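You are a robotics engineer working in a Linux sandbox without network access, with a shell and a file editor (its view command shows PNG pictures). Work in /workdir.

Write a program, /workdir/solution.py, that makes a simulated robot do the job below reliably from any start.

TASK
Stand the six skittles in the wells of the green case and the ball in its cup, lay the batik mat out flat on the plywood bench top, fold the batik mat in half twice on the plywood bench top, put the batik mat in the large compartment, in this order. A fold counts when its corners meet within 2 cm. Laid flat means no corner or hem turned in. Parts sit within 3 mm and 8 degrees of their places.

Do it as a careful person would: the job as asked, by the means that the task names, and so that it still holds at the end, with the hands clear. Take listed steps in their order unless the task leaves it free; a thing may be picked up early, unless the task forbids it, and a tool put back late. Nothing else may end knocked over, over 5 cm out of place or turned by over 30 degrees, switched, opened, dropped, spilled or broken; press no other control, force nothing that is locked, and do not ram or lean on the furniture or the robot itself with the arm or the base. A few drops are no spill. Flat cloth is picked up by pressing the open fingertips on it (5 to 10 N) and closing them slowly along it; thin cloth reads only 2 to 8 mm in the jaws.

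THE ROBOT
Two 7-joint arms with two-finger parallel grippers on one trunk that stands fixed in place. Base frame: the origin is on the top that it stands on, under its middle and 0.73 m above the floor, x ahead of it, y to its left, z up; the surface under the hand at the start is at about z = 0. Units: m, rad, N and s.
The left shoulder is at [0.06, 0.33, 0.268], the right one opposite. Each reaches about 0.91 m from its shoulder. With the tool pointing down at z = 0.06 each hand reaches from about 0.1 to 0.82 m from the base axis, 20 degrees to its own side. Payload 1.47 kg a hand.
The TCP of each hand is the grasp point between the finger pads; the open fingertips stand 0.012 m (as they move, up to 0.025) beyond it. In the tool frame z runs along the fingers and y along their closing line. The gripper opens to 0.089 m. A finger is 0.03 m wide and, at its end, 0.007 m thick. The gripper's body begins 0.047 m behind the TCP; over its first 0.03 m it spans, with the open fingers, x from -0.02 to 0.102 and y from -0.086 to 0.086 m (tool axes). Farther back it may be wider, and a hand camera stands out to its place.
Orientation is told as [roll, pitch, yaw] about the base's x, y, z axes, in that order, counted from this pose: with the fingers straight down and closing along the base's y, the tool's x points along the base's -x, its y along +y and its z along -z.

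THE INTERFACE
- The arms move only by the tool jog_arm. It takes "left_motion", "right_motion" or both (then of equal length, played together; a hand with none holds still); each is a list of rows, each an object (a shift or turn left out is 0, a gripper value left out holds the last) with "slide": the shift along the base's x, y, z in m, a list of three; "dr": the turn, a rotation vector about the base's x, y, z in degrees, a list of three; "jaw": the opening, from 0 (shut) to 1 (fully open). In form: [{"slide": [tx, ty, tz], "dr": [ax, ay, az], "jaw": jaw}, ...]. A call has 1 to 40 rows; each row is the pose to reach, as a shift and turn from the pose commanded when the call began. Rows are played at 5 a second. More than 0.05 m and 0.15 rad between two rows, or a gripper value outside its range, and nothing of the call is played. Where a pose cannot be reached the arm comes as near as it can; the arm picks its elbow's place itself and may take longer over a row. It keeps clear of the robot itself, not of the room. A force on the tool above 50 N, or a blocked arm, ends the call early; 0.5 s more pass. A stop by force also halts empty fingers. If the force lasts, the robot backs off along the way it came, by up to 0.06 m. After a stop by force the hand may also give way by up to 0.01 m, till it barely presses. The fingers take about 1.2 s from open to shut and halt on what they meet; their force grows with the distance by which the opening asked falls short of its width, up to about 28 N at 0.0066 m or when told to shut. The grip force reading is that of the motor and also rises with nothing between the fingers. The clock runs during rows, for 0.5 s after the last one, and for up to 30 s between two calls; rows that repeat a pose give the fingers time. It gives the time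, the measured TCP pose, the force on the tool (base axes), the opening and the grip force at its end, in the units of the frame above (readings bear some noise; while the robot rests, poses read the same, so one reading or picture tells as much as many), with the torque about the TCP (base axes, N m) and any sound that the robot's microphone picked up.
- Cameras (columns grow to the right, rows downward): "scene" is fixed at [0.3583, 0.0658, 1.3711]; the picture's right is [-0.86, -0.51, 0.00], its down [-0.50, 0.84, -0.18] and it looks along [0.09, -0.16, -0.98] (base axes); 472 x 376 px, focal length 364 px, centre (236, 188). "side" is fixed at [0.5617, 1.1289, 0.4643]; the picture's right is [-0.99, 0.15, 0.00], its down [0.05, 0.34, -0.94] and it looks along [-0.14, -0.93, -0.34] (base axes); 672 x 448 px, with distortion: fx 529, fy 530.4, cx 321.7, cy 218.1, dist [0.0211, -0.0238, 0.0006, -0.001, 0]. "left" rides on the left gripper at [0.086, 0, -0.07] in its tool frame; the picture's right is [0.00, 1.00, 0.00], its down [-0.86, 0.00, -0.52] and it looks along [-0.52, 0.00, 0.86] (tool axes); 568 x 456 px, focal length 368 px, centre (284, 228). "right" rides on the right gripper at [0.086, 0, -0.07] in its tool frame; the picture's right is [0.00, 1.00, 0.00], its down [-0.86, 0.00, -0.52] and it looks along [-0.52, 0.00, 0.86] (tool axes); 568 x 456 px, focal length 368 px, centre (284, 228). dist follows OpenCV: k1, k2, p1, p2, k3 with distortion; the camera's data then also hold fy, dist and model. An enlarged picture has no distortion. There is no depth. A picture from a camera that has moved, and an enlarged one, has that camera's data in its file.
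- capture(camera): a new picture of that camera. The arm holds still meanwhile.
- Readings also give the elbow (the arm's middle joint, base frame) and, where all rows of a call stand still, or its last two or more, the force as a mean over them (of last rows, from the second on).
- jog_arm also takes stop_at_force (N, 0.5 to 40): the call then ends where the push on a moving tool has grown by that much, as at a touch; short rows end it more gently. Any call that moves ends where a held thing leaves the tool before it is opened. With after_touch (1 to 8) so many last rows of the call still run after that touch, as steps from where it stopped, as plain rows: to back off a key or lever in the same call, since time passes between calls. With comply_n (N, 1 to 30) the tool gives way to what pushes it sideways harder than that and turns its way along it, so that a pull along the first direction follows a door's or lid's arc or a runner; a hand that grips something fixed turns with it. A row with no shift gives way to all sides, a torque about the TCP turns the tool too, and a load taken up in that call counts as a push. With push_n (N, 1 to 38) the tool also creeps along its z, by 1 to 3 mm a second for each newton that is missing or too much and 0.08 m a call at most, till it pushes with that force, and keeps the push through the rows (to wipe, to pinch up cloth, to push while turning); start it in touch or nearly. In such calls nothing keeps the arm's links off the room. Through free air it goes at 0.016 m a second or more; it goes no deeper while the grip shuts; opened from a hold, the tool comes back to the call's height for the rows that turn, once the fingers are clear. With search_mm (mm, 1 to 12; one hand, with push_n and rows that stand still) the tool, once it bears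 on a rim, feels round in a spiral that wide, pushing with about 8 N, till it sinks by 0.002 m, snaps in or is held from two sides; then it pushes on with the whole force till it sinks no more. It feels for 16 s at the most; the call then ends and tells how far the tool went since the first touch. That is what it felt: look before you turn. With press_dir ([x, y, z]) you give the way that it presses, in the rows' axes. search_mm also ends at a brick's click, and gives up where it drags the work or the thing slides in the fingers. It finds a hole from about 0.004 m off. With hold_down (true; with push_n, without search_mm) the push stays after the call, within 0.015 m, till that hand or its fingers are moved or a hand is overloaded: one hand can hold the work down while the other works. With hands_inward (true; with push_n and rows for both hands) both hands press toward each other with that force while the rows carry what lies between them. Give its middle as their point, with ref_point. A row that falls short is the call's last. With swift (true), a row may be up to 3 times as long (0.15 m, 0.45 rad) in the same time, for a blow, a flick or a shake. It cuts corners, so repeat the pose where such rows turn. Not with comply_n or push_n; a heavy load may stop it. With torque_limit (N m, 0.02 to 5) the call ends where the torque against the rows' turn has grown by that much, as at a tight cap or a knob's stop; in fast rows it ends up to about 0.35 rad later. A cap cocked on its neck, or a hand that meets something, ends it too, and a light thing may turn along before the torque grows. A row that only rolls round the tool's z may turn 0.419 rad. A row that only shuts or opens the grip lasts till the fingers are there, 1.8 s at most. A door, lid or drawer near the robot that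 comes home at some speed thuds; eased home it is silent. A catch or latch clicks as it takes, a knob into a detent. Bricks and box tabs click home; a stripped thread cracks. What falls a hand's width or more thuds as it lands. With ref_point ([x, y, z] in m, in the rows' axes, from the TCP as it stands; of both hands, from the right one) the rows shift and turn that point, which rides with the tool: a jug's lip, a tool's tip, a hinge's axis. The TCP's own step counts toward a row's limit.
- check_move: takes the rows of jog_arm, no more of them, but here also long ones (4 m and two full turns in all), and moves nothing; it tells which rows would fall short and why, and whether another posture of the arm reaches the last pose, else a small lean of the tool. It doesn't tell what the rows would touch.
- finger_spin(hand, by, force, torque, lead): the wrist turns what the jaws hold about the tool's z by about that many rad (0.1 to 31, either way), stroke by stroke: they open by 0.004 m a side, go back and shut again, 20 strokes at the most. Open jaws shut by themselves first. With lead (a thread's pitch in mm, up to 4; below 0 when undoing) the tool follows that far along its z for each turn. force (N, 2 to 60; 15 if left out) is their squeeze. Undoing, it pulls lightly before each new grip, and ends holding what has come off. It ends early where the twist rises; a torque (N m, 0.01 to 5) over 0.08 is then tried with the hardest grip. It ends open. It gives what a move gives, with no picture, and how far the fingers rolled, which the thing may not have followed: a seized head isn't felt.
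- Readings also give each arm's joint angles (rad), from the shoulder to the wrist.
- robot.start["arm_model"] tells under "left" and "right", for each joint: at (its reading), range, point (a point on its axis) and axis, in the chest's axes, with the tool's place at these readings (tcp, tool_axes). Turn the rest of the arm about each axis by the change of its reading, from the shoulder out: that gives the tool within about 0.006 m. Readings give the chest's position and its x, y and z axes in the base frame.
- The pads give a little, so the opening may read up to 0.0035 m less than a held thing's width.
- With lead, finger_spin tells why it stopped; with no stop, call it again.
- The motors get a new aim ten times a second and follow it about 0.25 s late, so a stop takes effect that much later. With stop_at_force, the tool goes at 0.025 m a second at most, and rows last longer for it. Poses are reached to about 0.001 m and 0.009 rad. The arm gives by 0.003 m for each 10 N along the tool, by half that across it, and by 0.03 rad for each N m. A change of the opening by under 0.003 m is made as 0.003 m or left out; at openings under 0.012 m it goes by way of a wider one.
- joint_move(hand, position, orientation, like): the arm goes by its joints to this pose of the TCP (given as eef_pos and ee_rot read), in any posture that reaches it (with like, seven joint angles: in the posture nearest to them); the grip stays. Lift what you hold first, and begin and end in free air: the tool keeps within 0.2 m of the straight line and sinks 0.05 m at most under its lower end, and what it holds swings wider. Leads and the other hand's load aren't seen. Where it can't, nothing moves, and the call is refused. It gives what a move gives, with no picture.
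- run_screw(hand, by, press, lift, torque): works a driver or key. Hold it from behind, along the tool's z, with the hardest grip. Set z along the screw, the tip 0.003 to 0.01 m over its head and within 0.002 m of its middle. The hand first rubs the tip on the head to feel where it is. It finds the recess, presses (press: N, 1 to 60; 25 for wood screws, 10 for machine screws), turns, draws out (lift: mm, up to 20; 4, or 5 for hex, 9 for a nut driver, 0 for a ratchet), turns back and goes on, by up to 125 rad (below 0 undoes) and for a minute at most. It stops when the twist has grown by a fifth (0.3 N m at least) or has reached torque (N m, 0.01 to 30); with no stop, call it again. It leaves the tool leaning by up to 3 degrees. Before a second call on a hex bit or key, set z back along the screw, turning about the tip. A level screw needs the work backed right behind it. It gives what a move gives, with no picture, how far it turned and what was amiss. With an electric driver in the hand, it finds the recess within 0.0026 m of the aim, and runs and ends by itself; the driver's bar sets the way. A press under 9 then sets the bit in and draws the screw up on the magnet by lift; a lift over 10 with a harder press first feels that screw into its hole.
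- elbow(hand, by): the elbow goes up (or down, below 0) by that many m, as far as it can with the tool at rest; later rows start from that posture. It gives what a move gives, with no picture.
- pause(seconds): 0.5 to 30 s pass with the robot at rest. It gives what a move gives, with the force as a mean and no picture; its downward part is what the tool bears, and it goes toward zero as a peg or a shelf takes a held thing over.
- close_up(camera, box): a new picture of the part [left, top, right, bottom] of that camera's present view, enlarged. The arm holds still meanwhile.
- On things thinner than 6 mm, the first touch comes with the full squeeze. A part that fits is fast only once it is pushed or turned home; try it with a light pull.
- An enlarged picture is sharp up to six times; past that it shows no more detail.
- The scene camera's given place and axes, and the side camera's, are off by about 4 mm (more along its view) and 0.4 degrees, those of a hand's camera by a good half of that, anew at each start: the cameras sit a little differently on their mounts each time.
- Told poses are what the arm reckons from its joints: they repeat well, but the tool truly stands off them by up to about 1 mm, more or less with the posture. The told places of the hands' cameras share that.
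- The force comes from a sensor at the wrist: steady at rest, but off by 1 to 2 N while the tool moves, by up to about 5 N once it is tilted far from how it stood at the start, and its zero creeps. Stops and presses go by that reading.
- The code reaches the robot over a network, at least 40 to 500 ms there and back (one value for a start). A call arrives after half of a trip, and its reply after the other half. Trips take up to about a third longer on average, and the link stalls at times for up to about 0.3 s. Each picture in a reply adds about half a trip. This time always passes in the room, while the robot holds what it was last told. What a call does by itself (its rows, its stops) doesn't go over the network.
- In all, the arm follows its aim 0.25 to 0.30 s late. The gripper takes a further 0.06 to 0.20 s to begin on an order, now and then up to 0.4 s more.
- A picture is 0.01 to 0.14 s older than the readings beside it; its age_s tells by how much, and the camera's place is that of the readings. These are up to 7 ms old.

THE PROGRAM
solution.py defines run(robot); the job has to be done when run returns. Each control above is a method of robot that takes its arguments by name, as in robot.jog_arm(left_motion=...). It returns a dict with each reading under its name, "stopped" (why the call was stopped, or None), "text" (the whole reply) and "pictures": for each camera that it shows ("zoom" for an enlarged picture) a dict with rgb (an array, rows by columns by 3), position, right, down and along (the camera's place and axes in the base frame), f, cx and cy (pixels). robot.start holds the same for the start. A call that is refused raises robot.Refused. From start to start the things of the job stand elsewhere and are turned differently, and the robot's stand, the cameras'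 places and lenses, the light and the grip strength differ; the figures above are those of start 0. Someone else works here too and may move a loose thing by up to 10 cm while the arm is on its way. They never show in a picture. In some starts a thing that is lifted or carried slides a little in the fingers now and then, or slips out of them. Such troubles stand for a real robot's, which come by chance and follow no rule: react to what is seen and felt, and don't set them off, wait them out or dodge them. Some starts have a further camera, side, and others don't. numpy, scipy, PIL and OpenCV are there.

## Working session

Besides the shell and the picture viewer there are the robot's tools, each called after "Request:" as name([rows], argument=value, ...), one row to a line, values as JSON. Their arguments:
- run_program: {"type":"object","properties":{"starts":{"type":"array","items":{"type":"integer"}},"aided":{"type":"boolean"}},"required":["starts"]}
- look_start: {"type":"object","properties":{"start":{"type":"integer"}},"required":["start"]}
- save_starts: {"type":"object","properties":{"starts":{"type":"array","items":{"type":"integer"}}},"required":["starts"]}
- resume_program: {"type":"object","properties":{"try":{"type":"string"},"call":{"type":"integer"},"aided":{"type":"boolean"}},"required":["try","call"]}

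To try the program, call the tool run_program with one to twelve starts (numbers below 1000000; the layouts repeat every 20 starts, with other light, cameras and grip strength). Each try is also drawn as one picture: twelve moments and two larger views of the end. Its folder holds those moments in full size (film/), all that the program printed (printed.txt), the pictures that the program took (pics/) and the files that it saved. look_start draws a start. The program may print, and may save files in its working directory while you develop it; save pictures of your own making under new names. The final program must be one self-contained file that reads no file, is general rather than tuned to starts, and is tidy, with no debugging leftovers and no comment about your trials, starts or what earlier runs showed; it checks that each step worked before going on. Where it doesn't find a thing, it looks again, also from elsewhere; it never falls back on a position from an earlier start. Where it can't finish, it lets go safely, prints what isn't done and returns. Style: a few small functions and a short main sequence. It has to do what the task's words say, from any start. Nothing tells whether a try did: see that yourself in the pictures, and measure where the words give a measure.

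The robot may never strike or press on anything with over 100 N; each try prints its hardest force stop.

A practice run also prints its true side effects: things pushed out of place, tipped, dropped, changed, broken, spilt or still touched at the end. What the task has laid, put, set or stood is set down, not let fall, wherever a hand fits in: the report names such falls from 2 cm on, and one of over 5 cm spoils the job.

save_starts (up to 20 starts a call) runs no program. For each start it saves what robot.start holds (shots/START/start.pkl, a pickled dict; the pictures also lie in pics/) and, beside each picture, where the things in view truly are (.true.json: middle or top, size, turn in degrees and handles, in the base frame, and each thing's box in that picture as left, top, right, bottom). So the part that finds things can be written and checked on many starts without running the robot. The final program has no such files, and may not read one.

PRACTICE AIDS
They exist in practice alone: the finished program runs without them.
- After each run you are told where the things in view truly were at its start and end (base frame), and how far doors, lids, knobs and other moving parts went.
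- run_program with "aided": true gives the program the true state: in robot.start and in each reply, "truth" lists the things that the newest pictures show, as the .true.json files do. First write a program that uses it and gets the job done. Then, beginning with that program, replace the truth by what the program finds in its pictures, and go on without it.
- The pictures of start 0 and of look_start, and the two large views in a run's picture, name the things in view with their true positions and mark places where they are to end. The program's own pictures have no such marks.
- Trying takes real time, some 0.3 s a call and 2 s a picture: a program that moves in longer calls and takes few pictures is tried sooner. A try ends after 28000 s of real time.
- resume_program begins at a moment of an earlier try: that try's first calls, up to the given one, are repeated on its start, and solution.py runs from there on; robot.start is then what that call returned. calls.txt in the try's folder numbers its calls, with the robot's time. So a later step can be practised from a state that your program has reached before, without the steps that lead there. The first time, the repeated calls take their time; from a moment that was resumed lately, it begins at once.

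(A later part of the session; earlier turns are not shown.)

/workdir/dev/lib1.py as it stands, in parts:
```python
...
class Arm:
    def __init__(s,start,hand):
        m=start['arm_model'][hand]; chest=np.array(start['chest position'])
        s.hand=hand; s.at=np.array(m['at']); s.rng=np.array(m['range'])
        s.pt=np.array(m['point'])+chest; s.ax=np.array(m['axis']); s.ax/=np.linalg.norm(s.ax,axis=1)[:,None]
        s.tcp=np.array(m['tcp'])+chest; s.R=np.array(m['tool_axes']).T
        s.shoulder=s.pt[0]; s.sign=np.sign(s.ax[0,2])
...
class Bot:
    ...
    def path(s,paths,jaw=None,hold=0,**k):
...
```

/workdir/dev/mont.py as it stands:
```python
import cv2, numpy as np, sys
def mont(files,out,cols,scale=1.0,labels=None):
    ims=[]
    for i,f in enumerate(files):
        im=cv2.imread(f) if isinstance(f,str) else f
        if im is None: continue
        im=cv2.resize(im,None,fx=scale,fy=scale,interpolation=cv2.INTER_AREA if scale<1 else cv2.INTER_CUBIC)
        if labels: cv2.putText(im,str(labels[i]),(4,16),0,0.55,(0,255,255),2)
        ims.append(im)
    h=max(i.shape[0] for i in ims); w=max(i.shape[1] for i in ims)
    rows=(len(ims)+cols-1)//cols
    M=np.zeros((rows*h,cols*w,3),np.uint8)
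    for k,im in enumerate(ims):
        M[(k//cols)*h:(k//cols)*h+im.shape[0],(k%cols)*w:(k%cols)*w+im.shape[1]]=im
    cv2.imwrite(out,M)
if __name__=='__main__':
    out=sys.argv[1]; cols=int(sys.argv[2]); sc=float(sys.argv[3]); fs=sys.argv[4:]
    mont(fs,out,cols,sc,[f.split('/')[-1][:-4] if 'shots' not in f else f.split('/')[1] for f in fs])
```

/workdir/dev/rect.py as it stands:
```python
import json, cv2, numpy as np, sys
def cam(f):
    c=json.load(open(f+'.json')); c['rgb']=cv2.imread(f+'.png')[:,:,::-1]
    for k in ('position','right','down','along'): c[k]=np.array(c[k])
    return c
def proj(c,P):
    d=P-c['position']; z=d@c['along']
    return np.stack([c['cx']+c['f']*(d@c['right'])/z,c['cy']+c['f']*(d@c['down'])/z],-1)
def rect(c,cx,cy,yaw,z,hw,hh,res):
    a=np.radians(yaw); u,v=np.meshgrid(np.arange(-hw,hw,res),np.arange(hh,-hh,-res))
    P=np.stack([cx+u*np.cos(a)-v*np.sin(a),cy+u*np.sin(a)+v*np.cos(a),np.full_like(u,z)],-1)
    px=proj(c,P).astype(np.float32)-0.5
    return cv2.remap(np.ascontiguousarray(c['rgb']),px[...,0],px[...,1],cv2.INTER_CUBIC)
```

View /workdir/dev/m1.png

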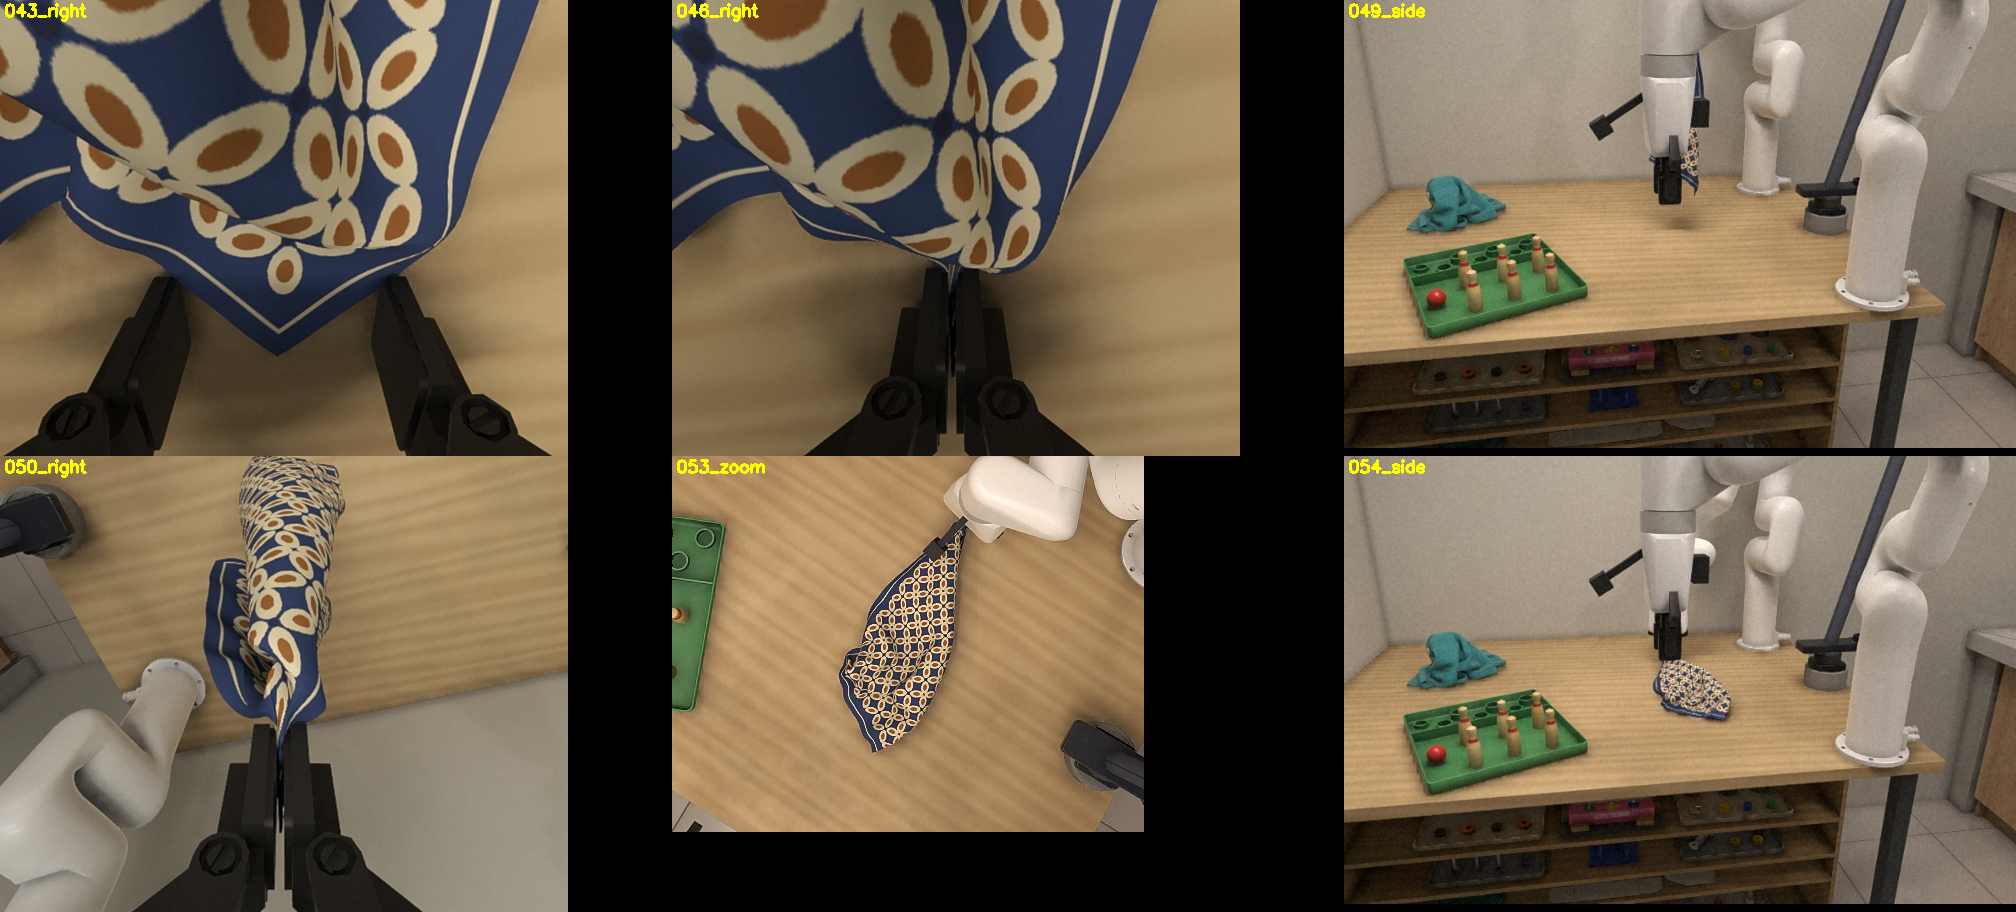

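```bash
cd /workdir; python3 -c "
import sys; sys.path.insert(0,'dev')
from rect import *
ims=[]
for f,x,y,a in [('006_start0/pics/043_right',0.298,-0.078,30),('004_start0/pics/035_zoom',0.298,-0.078,30),('003_start0/pics/014_left',0.356,0.086,0)]:
    c=cam('runs/'+f)
    im=rect(c,x,y,a,0.002,0.06,0.06,0.0002)[:,:,::-1].copy()
    for i in range(0,600,50):
        cv2.line(im,(i,0),(i,600),(0,255,0),1); cv2.line(im,(0,i),(600,i),(0,255,0),1)
    ims.append(im)
top=np.hstack(ims); ims=[]
for f,x,y,a in [('006_start0/pics/053_zoom',0.33,0,0),('004_start0/pics/035_zoom',0.33,0.1,0),('003_start0/pics/014_left',0.33,0.18,0)]:
    c=cam('runs/'+f)
    im=rect(c,x,y,a,0.002,0.21,0.21,0.0007).astype(np.float32)+8
    b=np.log(im[...,2]/im[...,0])
    print(np.percentile(b,[1,10,50,90,97,99]))
    ims.append(cv2.cvtColor(np.clip((b+1)*128,0,255).astype(np.uint8),cv2.COLOR_GRAY2BGR)[:600,:600])
cv2.imwrite('dev/m1.png',np.vstack([top[:,:1800],np.hstack(ims)]))
"
```

```text
[-1.22807038 -0.59332687 -0.55291784 -0.21928751  0.30538163  0.4182041 ]
[-1.23676264 -0.59101766 -0.54935932 -0.07954381  0.37843645  0.43178236]
[-0.71981543 -0.55004632 -0.47803581  0.          0.43178236  0.5055486 ]
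```

View /workdir/dev/m1.png

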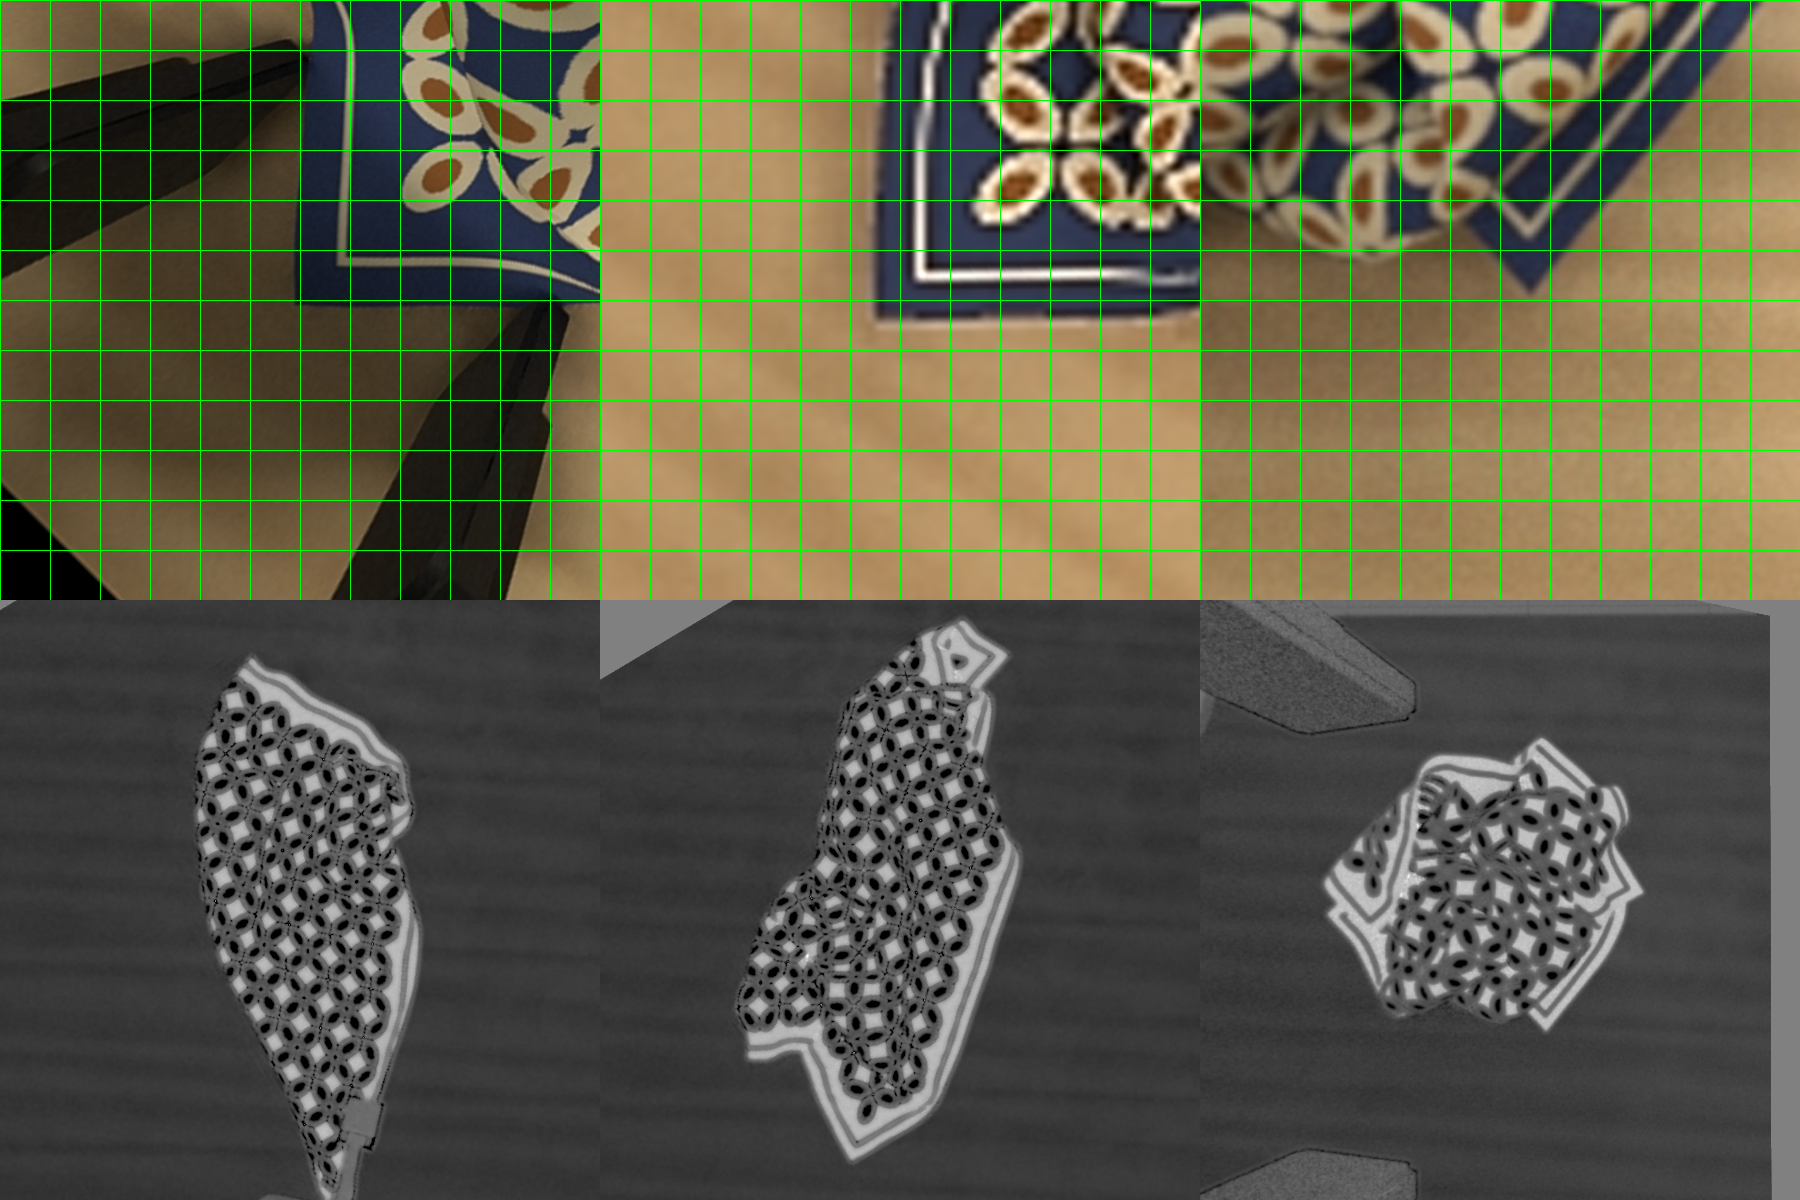

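```bash
cd /workdir; cat > dev/t2.py <<'E'
import json,numpy as np,cv2
from scipy import ndimage as ni
res=0.005
gx,gy=np.meshgrid(np.arange(-0.1,1.2,res),np.arange(-0.6,0.5,res),indexing='ij')
for s in range(20):
    t=json.load(open(f'shots/{s}/pics/000_scene.true.json'))['things']
    c=[x for x in t if 'case' in x['name']][0]; b=[x for x in t if 'bench' in x['name']][0]
    a=np.radians(c['yaw']); dx,dy=gx-c['centre'][0],gy-c['centre'][1]
    u=dx*np.cos(a)+dy*np.sin(a); v=-dx*np.sin(a)+dy*np.cos(a)
    occ=(abs(u)<0.135)&(abs(v)<0.15)
    occ|=(gy<-0.488)|(gy>0.372)|(gx<0.1)|(np.hypot(gx-0.06,abs(gy)-0.33)<0.065)|(np.hypot(gx-0.85+0.546-b['top'][0],gy+0.24)<0.12)
    D=ni.distance_transform_edt(~occ)*res
    out=[]
    for name,hw,hl,run in [('long',0.2,0.14,(0.04,0)),('long',0.2,0.14,(0,0.04)),('short',0.14,0.2,(0.04,0)),('short',0.14,0.2,(0,0.04))]:
        X,Y,T=[g.ravel() for g in np.meshgrid(np.arange(0.2,0.65,0.01),np.arange(-0.35,0.2,0.01),np.radians(np.arange(-90,91,5)))]
        def P(u,v): return X+u*np.cos(T)-v*np.sin(T),Y+u*np.sin(T)+v*np.cos(T)
        m=np.full(X.shape,9.)
        for uu in np.linspace(-hl-run[0],hl+run[1],7):
            for vv in np.linspace(-hw,hw,7):
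                x,y=P(uu,vv); m=np.minimum(m,ni.map_coordinates(D,[(x+0.1)/res,(y+0.6)/res],order=1)-0.02)
        for sg in (1,-1):
            for uu in np.linspace(-hl+0.02,hl-0.02,3):
                x,y=P(uu,sg*(hw-0.02)); r=np.hypot(x-0.06,y-sg*0.33); m=np.minimum(m,np.minimum(r-0.24,0.70-r))
                if sg<0: m=np.minimum(m,y+0.36)
        i=m.argmax(); out.append('%s %.3f (%.2f %.2f %3.0f)'%(name,m[i],X[i],Y[i],np.degrees(T[i])))
    print(s,*out,sep=' | ')
E
python3 dev/t2.py
```

```text
0 | long 0.077 (0.43 -0.07  20) | long 0.072 (0.40 -0.06  25) | short 0.076 (0.38 -0.09  85) | short 0.070 (0.37 -0.10  85)
1 | long 0.036 (0.42 -0.13  60) | long 0.026 (0.39 -0.14  60) | short 0.020 (0.31 -0.08  90) | short 0.021 (0.38 -0.08 -35)
2 | long 0.068 (0.43 -0.08  20) | long 0.060 (0.39 -0.08  25) | short 0.070 (0.37 -0.10  85) | short 0.066 (0.36 -0.10  85)
3 | long 0.057 (0.41 -0.09  20) | long 0.049 (0.38 -0.09  25) | short 0.064 (0.36 -0.10  90) | short 0.064 (0.36 -0.10  90)
4 | long 0.047 (0.40 -0.10  20) | long 0.038 (0.37 -0.10  25) | short 0.059 (0.34 -0.11  90) | short 0.051 (0.33 -0.10  90)
5 | long 0.059 (0.43 -0.08  30) | long 0.055 (0.39 -0.09  25) | short 0.062 (0.35 -0.10  90) | short 0.060 (0.34 -0.11  90)
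6 | long 0.033 (0.41 -0.11  35) | long 0.026 (0.37 -0.11  35) | short 0.040 (0.32 -0.13  90) | short 0.030 (0.31 -0.14  90)
7 | long 0.065 (0.43 -0.13  75) | long 0.049 (0.40 -0.16  80) | short 0.060 (0.34 -0.11  90) | short 0.060 (0.34 -0.11  90)
8 | long 0.065 (0.41 -0.16  90) | long 0.062 (0.42 -0.08  45) | short 0.062 (0.35 -0.10  90) | short 0.051 (0.34 -0.11  90)
9 | long 0.065 (0.42 -0.16  85) | long 0.046 (0.38 -0.10  25) | short 0.062 (0.35 -0.10  90) | short 0.062 (0.35 -0.10  90)
10 | long 0.033 (0.39 -0.19  85) | long 0.016 (0.37 -0.18  75) | short 0.038 (0.32 -0.09  90) | short 0.040 (0.32 -0.12  90)
11 | long 0.054 (0.41 -0.09  20) | long 0.047 (0.38 -0.09  25) | short 0.060 (0.34 -0.11  90) | short 0.054 (0.34 -0.11  90)
12 | long 0.072 (0.43 -0.15  85) | long 0.061 (0.41 -0.15  80) | short 0.066 (0.37 -0.09  90) | short 0.066 (0.37 -0.09  90)
13 | long 0.028 (0.42 -0.13  55) | long 0.021 (0.38 -0.13  50) | short 0.027 (0.31 -0.15  90) | short 0.019 (0.30 -0.16  90)
14 | long 0.041 (0.41 -0.17  80) | long 0.023 (0.37 -0.17  75) | short 0.022 (0.30 -0.13  90) | short 0.025 (0.30 -0.09  90)
15 | long 0.057 (0.41 -0.09  20) | long 0.050 (0.38 -0.07  25) | short 0.067 (0.38 -0.09  90) | short 0.066 (0.37 -0.09  90)
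16 | long 0.071 (0.43 -0.15  85) | long 0.062 (0.42 -0.10  60) | short 0.058 (0.34 -0.11  90) | short 0.050 (0.33 -0.12  90)
17 | long 0.060 (0.42 -0.09  20) | long 0.052 (0.39 -0.09  30) | short 0.068 (0.38 -0.09  90) | short 0.066 (0.37 -0.09  90)
18 | long 0.050 (0.43 -0.09  30) | long 0.046 (0.39 -0.09  30) | short 0.060 (0.34 -0.11  90) | short 0.050 (0.33 -0.11  90)
19 | long 0.041 (0.40 -0.18  85) | long 0.027 (0.38 -0.17  75) | short 0.031 (0.31 -0.12  90) | short 0.033 (0.31 -0.09  90)
```

```bash
cd /workdir; mkdir -p dev/parts; cat > dev/parts/a_head.py <<'E'
import cv2
import numpy as np
from scipy import ndimage, optimize
from scipy.spatial.transform import Rotation

HANDS = ("left", "right")
UP = np.array([0.0, 0.0, 1.0])
FINGERS_DOWN = np.diag([-1.0, 1.0, -1.0])
WALL_Y = -0.465                       # the right arm stays on this side of the wall


class Trouble(Exception):
    """A step did not work out."""


# ---------------------------------------------------------------- geometry

def unit(v):
    return np.asarray(v, float) / max(np.linalg.norm(v), 1e-12)


def heading(angle):
    return np.array([np.cos(angle), np.sin(angle)])


def bearing(v):
    return np.arctan2(v[1], v[0])


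def left_of(v):
    return np.array([-v[1], v[0]])


def wrap(angle):
    return (angle + np.pi) % (2 * np.pi) - np.pi


def at(xy, z):
    return np.array([xy[0], xy[1], z])


def gap(a, b):
    return float(np.linalg.norm(np.asarray(a) - b))


def turn(vector):
    return cv2.Rodrigues(np.asarray(vector, float))[0]


def turn_between(a, b):
    return Rotation.from_matrix(b @ a.T).as_rotvec()


def tool(camera_side, lean=0.0, toward=0.0):
    """Tool axes: the camera on the given bearing, the fingers leaning toward a bearing."""
    return turn(at(-lean * left_of(heading(toward)), 0)) @ turn(UP * (camera_side + np.pi)) @ FINGERS_DOWN


def between(a, b, step, twist=0.13):
    """How many rows it takes from pose a to pose b."""
    return max(1, int(np.ceil(max(gap(a[0], b[0]) / step, np.linalg.norm(turn_between(a[1], b[1])) / twist))))


def line(a, b, rows):
    spin = turn_between(a[1], b[1])
    return [(a[0] + (b[0] - a[0]) * t, turn(spin * t) @ a[1]) for t in np.arange(1, rows + 1) / rows]

E
cat > dev/parts/b_arm.py <<'E'

# ---------------------------------------------------------------- the arms

class Arm:
    """Kinematics of one arm, to foresee its posture along a move."""

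    def __init__(self, start, hand):
        model, chest = start["arm_model"][hand], np.array(start["chest position"])
        self.zero, self.range = np.array(model["at"]), np.array(model["range"])
        self.points, self.axes = model["point"] + chest, np.array([unit(a) for a in model["axis"]])
        self.tcp, self.tool_axes = model["tcp"] + chest, np.array(model["tool_axes"]).T
        self.shoulder = self.points[0]
        self.swivels = (0.35, 0.55, 0.75, 0.15) if hand == "right" else (0.0, 0.3, -0.3)

    def outward(self, p):
        return bearing(p[:2] - self.shoulder[:2])

    def forward(self, q):
        rot, shift, points, axes = np.eye(3), np.zeros(3), np.zeros((7, 3)), np.zeros((7, 3))
        for i in range(7):
            points[i], axes[i] = rot @ self.points[i] + shift, rot @ self.axes[i]
            step = turn(axes[i] * (q[i] - self.zero[i]))
            rot, shift = step @ rot, step @ (shift - points[i]) + points[i]
        return rot @ self.tcp + shift, rot @ self.tool_axes, points, axes

    def solve(self, q, pose, swivel=None):
        """The joint angles nearest to q for a pose, with the elbow swung left by swivel; or None."""
        q = np.array(q, float)
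        for _ in range(40):
            p, rot, points, axes = self.forward(q)
            error = np.r_[pose[0] - p, turn_between(rot, pose[1])]
            jacobian = np.vstack([np.cross(axes, p - points).T, axes.T])
            if swivel is not None:
                reach, upper = unit(points[4] - points[0]), points[3] - points[0]
                side = unit(np.cross(UP, reach))
                error = np.r_[error, np.linalg.norm(np.cross(reach, upper)) * np.sin(swivel) - side @ upper]
                jacobian = np.vstack([jacobian, np.r_[np.cross(axes[:3], points[3] - points[:3]) @ side, np.zeros(4)]])
            if np.abs(error[:6]).max() < 3e-4 and np.abs(error).max() < 3e-3:
                return q
            change = jacobian.T @ np.linalg.solve(jacobian @ jacobian.T + 1e-4 * np.eye(len(error)), error)
            q += change * min(1.0, 0.4 / np.abs(change).max())
        return None

    def sound(self, q):
        """Whether a posture keeps off the joints' ends, the wall and the bench."""
        if q is None or q[3] < 0.6 or min((q - self.range[:, 0]).min(), (self.range[:, 1] - q).min()) < 0.08:
            return False
        _, _, points, axes = self.forward(q)
        knuckle = points[4] + axes[4] * ((points[3] - points[4]) @ axes[4])
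        widest = min(min(points[3, 1], knuckle[1]) - 0.07 * axes[3, 1], points[4, 1] - 0.05 * axes[5, 1]) - 0.055
        return widest > WALL_Y and points[3, 2] > 0.2

    def follow(self, q, poses):
        """The posture after the arm has followed these poses from q, or None if it can't."""
        for pose in poses:
            q = self.solve(q, pose)
            if not self.sound(q):
                return None
        return q

    def posture(self, pose, then=()):
        """An elbow-up posture for a pose from which the poses in `then` can be followed, or None."""
        wrist = pose[0] - 0.25 * pose[1][:, 2]
        if gap(wrist, self.shoulder) > 0.73:
            return None
        seed = np.array([np.sign(self.axes[0, 2]) * self.outward(wrist), 0.1, 0, 1.8, 0, 1.25, 0])
        _, rot, _, axes = self.forward(seed)
        seed[6] = np.arctan2(np.cross(rot[:, 0], pose[1][:, 0]) @ axes[6], rot[:, 0] @ pose[1][:, 0])
        for swivel in self.swivels:
            q = self.solve(seed, pose, swivel)
            if q is None:
                return None
            q[6] = wrap(q[6])
            if self.sound(q) and self.follow(q, then) is not None:
                return q
        return None


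class Rig:
    """The robot: its latest readings, checked moves and pictures."""

    def __init__(self, robot):
        self.robot, self.now = robot, robot.start
        self.arms = {hand: Arm(robot.start, hand) for hand in HANDS}
        self.scene = robot.start["pictures"]["scene"]

    def pose(self, hand):
        return (np.array(self.now[hand + "_eef_pos"]),
                Rotation.from_euler("xyz", self.now[hand + "_ee_rot"]).as_matrix() @ FINGERS_DOWN)

    def joints(self, hand):
        return np.array(self.now[hand + "_joint angles"])

    def opening(self, hand):
        return self.now[hand + "_opening"]

    def order(self, name, **arguments):
        try:
            reply = getattr(self.robot, name)(**arguments)
        except self.robot.Refused as refusal:
            raise Trouble(f"{name} was refused: {refusal}")
        if "left_eef_pos" in reply:
            self.now = reply
        return reply

    def picture(self, camera):
        return self.order("capture", camera=camera)["pictures"][camera]

    def jaws(self, hands, openings, **options):
        """Take the fingers through these openings (m) with the tool at rest."""
        rows = [{"jaw": float(min(1.0, width / 0.0888))} for width in openings]
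        self.order("jog_arm", **{hand + "_motion": rows for hand in hands}, **options)

    def swing(self, hand, pose, then=()):
        """Go by the joints through free air, into a posture that suits the poses that come next."""
        arm, now = self.arms[hand], self.joints(hand)
        q = arm.posture(pose, then)
        if q is None:
            raise Trouble(f"the {hand} hand can't reach {np.round(pose[0], 2)}")
        angles = Rotation.from_matrix(pose[1] @ FINGERS_DOWN).as_euler("xyz")
        self.order("joint_move", hand=hand, position=pose[0].tolist(), orientation=angles.tolist(), like=q.tolist())
        if gap(self.pose(hand)[0], pose[0]) > 0.01:
            raise Trouble(f"the {hand} hand was held up on its way")

    def paths(self, waypoints, step):
        """One pose a row for each hand, along straight lines through waypoints {hand: (place, axes)}."""
        here = {hand: self.pose(hand) for hand in HANDS if any(hand in w for w in waypoints)}
        paths = {hand: [] for hand in here}
        for waypoint in waypoints:
            goal = {hand: tuple(old if new is None else np.array(new, float)
                                for old, new in zip(here[hand], waypoint.get(hand, (None, None)))) for hand in here}
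            rows = max(between(here[hand], goal[hand], step) for hand in here)
            for hand in here:
                paths[hand] += line(here[hand], goal[hand], rows)
            here = goal
        return paths

    def move(self, *waypoints, step=0.04, width=None, **options):
        """Move along straight lines; tells whether the hands got there unstopped."""
        paths = self.paths(waypoints, step)
        for hand, path in paths.items():
            if self.arms[hand].follow(self.joints(hand), path) is None:
                if self.pose(hand)[0][2] < 0.09:
                    raise Trouble(f"the {hand} arm can't follow its path")
                self.swing(hand, self.pose(hand), path)
        for first in range(0, len(next(iter(paths.values()))), 40):
            motions, ends = {}, {}
            for hand, path in paths.items():
                place, axes = self.pose(hand)
                part = path[first:first + 40]
                ends[hand] = part[-1][0]
                motions[hand + "_motion"] = [
                    {"slide": (p - place).tolist(), "dr": np.degrees(turn_between(axes, rot)).tolist(),
                     **({} if width is None else {"jaw": min(1.0, width / 0.0888)})} for p, rot in part]
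            reply = self.order("jog_arm", **motions, **options)
            if reply["stopped"] or any(gap(self.pose(hand)[0], end) > 0.012 for hand, end in ends.items()):
                return False
        return True

E
cat > dev/parts/c_view.py <<'E'

# ---------------------------------------------------------------- pictures

def project(picture, points):
    d = np.asarray(points) - picture["position"]
    depth = np.maximum(d @ picture["along"], 1e-3)
    return np.stack([picture["cx"] - 0.5 + picture["f"] * (d @ picture["right"]) / depth,
                     picture["cy"] - 0.5 + picture["f"] * (d @ picture["down"]) / depth], -1)


def sight(picture, pixel):
    """The direction of the ray through a pixel."""
    return unit(picture["along"] * picture["f"] + picture["right"] * (pixel[0] + 0.5 - picture["cx"])
                + picture["down"] * (pixel[1] + 0.5 - picture["cy"]))


def on_level(picture, pixel, z):
    ray = sight(picture, pixel)
    return (picture["position"] + ray * (z - picture["position"][2]) / ray[2])[:2]


def sample(image, pixels):
    pixels = np.asarray(pixels)
    return ndimage.map_coordinates(image, [pixels[..., 1], pixels[..., 0]], order=1, cval=np.nan)


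def disc(radius):
    return cv2.getStructuringElement(cv2.MORPH_ELLIPSE, (2 * int(radius) + 1,) * 2)


def tints(rgb):
    """Blue over red and blue over green as logarithms, both zero on the plywood; and the brightness."""
    smooth = cv2.GaussianBlur(rgb.astype(np.float32), (0, 0), 0.7)
    log = np.log(smooth + 6)
    u, v, light = log[..., 2] - log[..., 0], log[..., 2] - log[..., 1], smooth.max(-1)
    warm = (u < -0.25) & (u > -1.0) & (v < -0.12) & (v > u) & (light > 45)
    if warm.sum() < 500:
        return u + 0.55, v + 0.36, light
    counts, edges = np.histogram(u[warm], 30, (-1.0, -0.25))
    wood = warm & (abs(u - edges[counts.argmax()] - 0.0125) < 0.05)
    return u - np.median(u[wood]), v - np.median(v[wood]), light


class Plan:
    """A picture redrawn as a map of a level plane: columns run along x, rows along y."""

    def __init__(self, picture, middle, half, z=0.002, cell=0.001):
        self.cell, self.origin = cell, np.asarray(middle[:2]) - half
        steps = np.arange(int(2 * half / cell)) * cell
        x, y = np.meshgrid(self.origin[0] + steps, self.origin[1] + steps)
        self.pixels = project(picture, np.stack([x, y, np.full_like(x, z)], -1)).astype(np.float32)
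        self.u, self.v, self.light = (self.redraw(image) for image in tints(picture["rgb"]))
        self.seen = self.light > 0

    def redraw(self, image):
        return cv2.remap(image.astype(np.float32), self.pixels, None, cv2.INTER_LINEAR)

    def places(self, cells):
        return self.origin + np.asarray(cells) * self.cell

    def read(self, image, places):
        return sample(image.astype(np.float32, copy=False), (np.asarray(places) - self.origin) / self.cell)

E
cat > dev/parts/f_matview.py <<'E'

# ---------------------------------------------------------------- seeing the mat

HEM_LINE = 0.0087                     # the cream line runs this far inside the hem


class MatView(Plan):
    """The mat in one picture: its outline and the corners that lie on the bare bench."""

    def __init__(self, picture, middle, half=0.35):
        super().__init__(picture, middle, half)
        indigo = (self.u > 0.5) & (self.v > 0.42) & (self.v > 0.5 * self.u) & (self.light > 12)
        indigo = cv2.morphologyEx(indigo.astype(np.uint8), cv2.MORPH_OPEN, disc(1))
        self.mask, self.outline, self.blue = np.zeros_like(indigo), None, np.zeros_like(self.u)
        if indigo.sum() < 200:
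            return
        self.blue = np.clip(self.u / np.percentile(self.u[indigo > 0], 70), 0, 1.1)
        near = cv2.dilate(indigo, disc(12)) > 0
        cloth = near & ((self.blue > 0.5) & (cv2.dilate(indigo, disc(2)) > 0) | (self.u < -0.3))
        cloth = cv2.morphologyEx(cloth.astype(np.uint8), cv2.MORPH_CLOSE, disc(7))
        outlines = cv2.findContours(cloth, cv2.RETR_EXTERNAL, cv2.CHAIN_APPROX_NONE)[0]
        outlines = [o for o in outlines if cv2.contourArea(o) > 1500 and self.patterned(o)]
        if outlines:
            best = max(outlines, key=cv2.contourArea)
            cv2.drawContours(self.mask, [best], -1, 1, -1)
            self.outline = self.places(best[::-1, 0])
            self.area = self.mask.sum() * self.cell ** 2
            self.middle = self.places(ndimage.center_of_mass(self.mask)[::-1])

    def patterned(self, outline):
        inside = cv2.drawContours(np.zeros(self.u.shape, np.uint8), [outline], -1, 1, -1) > 0
        return (self.u[inside] < 0).mean() > 0.02

    def hem(self, start, along, inward, reach=0.03):
        """How clearly (0 to 1) a hem with its cream line runs from start along a direction."""
        stations = start + np.arange(0.012, reach, 0.003)[:, None] * along
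        depths = np.arange(-0.005, 0.0155, 0.001)
        profile = np.nan_to_num(self.read(self.blue, stations[:, None] + depths[:, None] * inward))
        dip = np.max([np.minimum(profile[:, k - 3], profile[:, k + 3]) - profile[:, k] for k in range(9, 18)], 0)
        return float(np.mean(np.clip(dip / 0.2, 0, 1) * (profile[:, 7:9].max(1) > 0.65)))

    def corners(self):
        """Own corners on the outline, the best first: dicts with tip, inward (bisector), angle and score."""
        if self.outline is None:
            return []
        ring, n = self.outline, len(self.outline)
        back, ahead = np.roll(ring, 16, 0) - ring, np.roll(ring, -16, 0) - ring
        inner = np.arctan2(ahead[:, 0] * back[:, 1] - ahead[:, 1] * back[:, 0], (ahead * back).sum(1)) % (2 * np.pi)
        found = []
        for i in np.flatnonzero((inner < 2.2) & (inner == ndimage.minimum_filter1d(inner, 25, mode="wrap"))):
            sides = [ring[(i + way * np.arange(4, 24)) % n] for way in (1, -1)]
            ways = [np.linalg.svd(side - side.mean(0))[2][0] for side in sides]
            a, b = (way * np.sign(way @ (side[-1] - side[0])) for way, side in zip(ways, sides))
            angle = (bearing(b) - bearing(a)) % (2 * np.pi)
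            if not 0.6 < angle < 2.1:
                continue
            tip = sides[0].mean(0) + a * np.linalg.solve(np.c_[a, -b], sides[1].mean(0) - sides[0].mean(0))[0]
            score = min(self.hem(tip, a, left_of(a)), self.hem(tip, b, -left_of(b)))
            if gap(tip, ring[i]) < 0.007 and not any(gap(tip, c["tip"]) < 0.01 for c in found):
                found.append({"tip": tip, "inward": unit(a + b), "angle": angle, "score": score})
        return sorted((c for c in found if c["score"] > 0.3), key=lambda c: -c["score"])

E
cat > dev/devlib.py <<'E'
import json, glob, os, pickle, sys
for _f in sorted(glob.glob('/workdir/dev/parts/[a-y]_*.py')): exec(compile(open(_f).read(),_f,'exec'))
np.set_printoptions(precision=4,suppress=True,linewidth=170)
from mont import mont
def cam(f):
    if f.endswith('.png'): f=f[:-4]
    c=json.load(open(f+'.json')); c['rgb']=np.ascontiguousarray(cv2.imread(f+'.png')[:,:,::-1])
    for k in ('position','right','down','along'): c[k]=np.array(c[k])
    return c
def drawmat(pic,v,corners=None):
    im=cv2.remap(pic['rgb'],v.pixels,None,cv2.INTER_LINEAR)[:,:,::-1].copy()
    px=lambda p:tuple(int(round(t)) for t in (p-v.origin)/v.cell)
    if v.outline is not None:
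        cv2.polylines(im,[np.array([px(p) for p in v.outline])],True,(0,255,0),1)
    im=im[::-1].copy(); H=im.shape[0]; fl=lambda p:(px(p)[0],H-1-px(p)[1])
    for c in (v.corners() if corners is None else corners):
        cv2.circle(im,fl(c['tip']),4,(0,0,255),1); cv2.line(im,fl(c['tip']),fl(c['tip']-0.02*c['inward']),(0,0,255),1)
        cv2.putText(im,'%.2f %d'%(c['score'],np.degrees(c['angle'])),fl(c['tip']-0.03*c['inward']),0,0.45,(0,0,255),1)
    return im
E
cat > dev/t3.py <<'E'
import sys; sys.path.insert(0,'/workdir/dev')
from devlib import *
import time
ims=[]
for f,m in [('runs/006_start0/pics/053_zoom',(0.33,0)),('runs/004_start0/pics/035_zoom',(0.33,0.1)),('runs/003_start0/pics/014_left',(0.33,0.18)),('runs/003_start0/pics/017_left',(0.33,0.18)),('runs/005_start0/pics/049_right',(0.33,0.0)),('runs/006_start0/pics/043_right',(0.33,0.0))]+[(f'shots/{s}/pics/000_left',(0.37,0.17)) for s in (0,6,8,10,18,14)]:
    p=cam(f); t=time.time(); v=MatView(p,m,0.24); v.corners(); print(time.time()-t); ims.append(drawmat(p,v))
mont(ims,'dev/m1.png',4)
E
python3 dev/t3.py
```

```text
0.05942416191101074
0.049386024475097656
0.04250645637512207
0.0496678352355957
0.04773092269897461
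0.04192352294921875
0.04065394401550293
0.038626909255981445
0.04083538055419922
0.03778076171875
0.04036521911621094
0.038195133209228516
```

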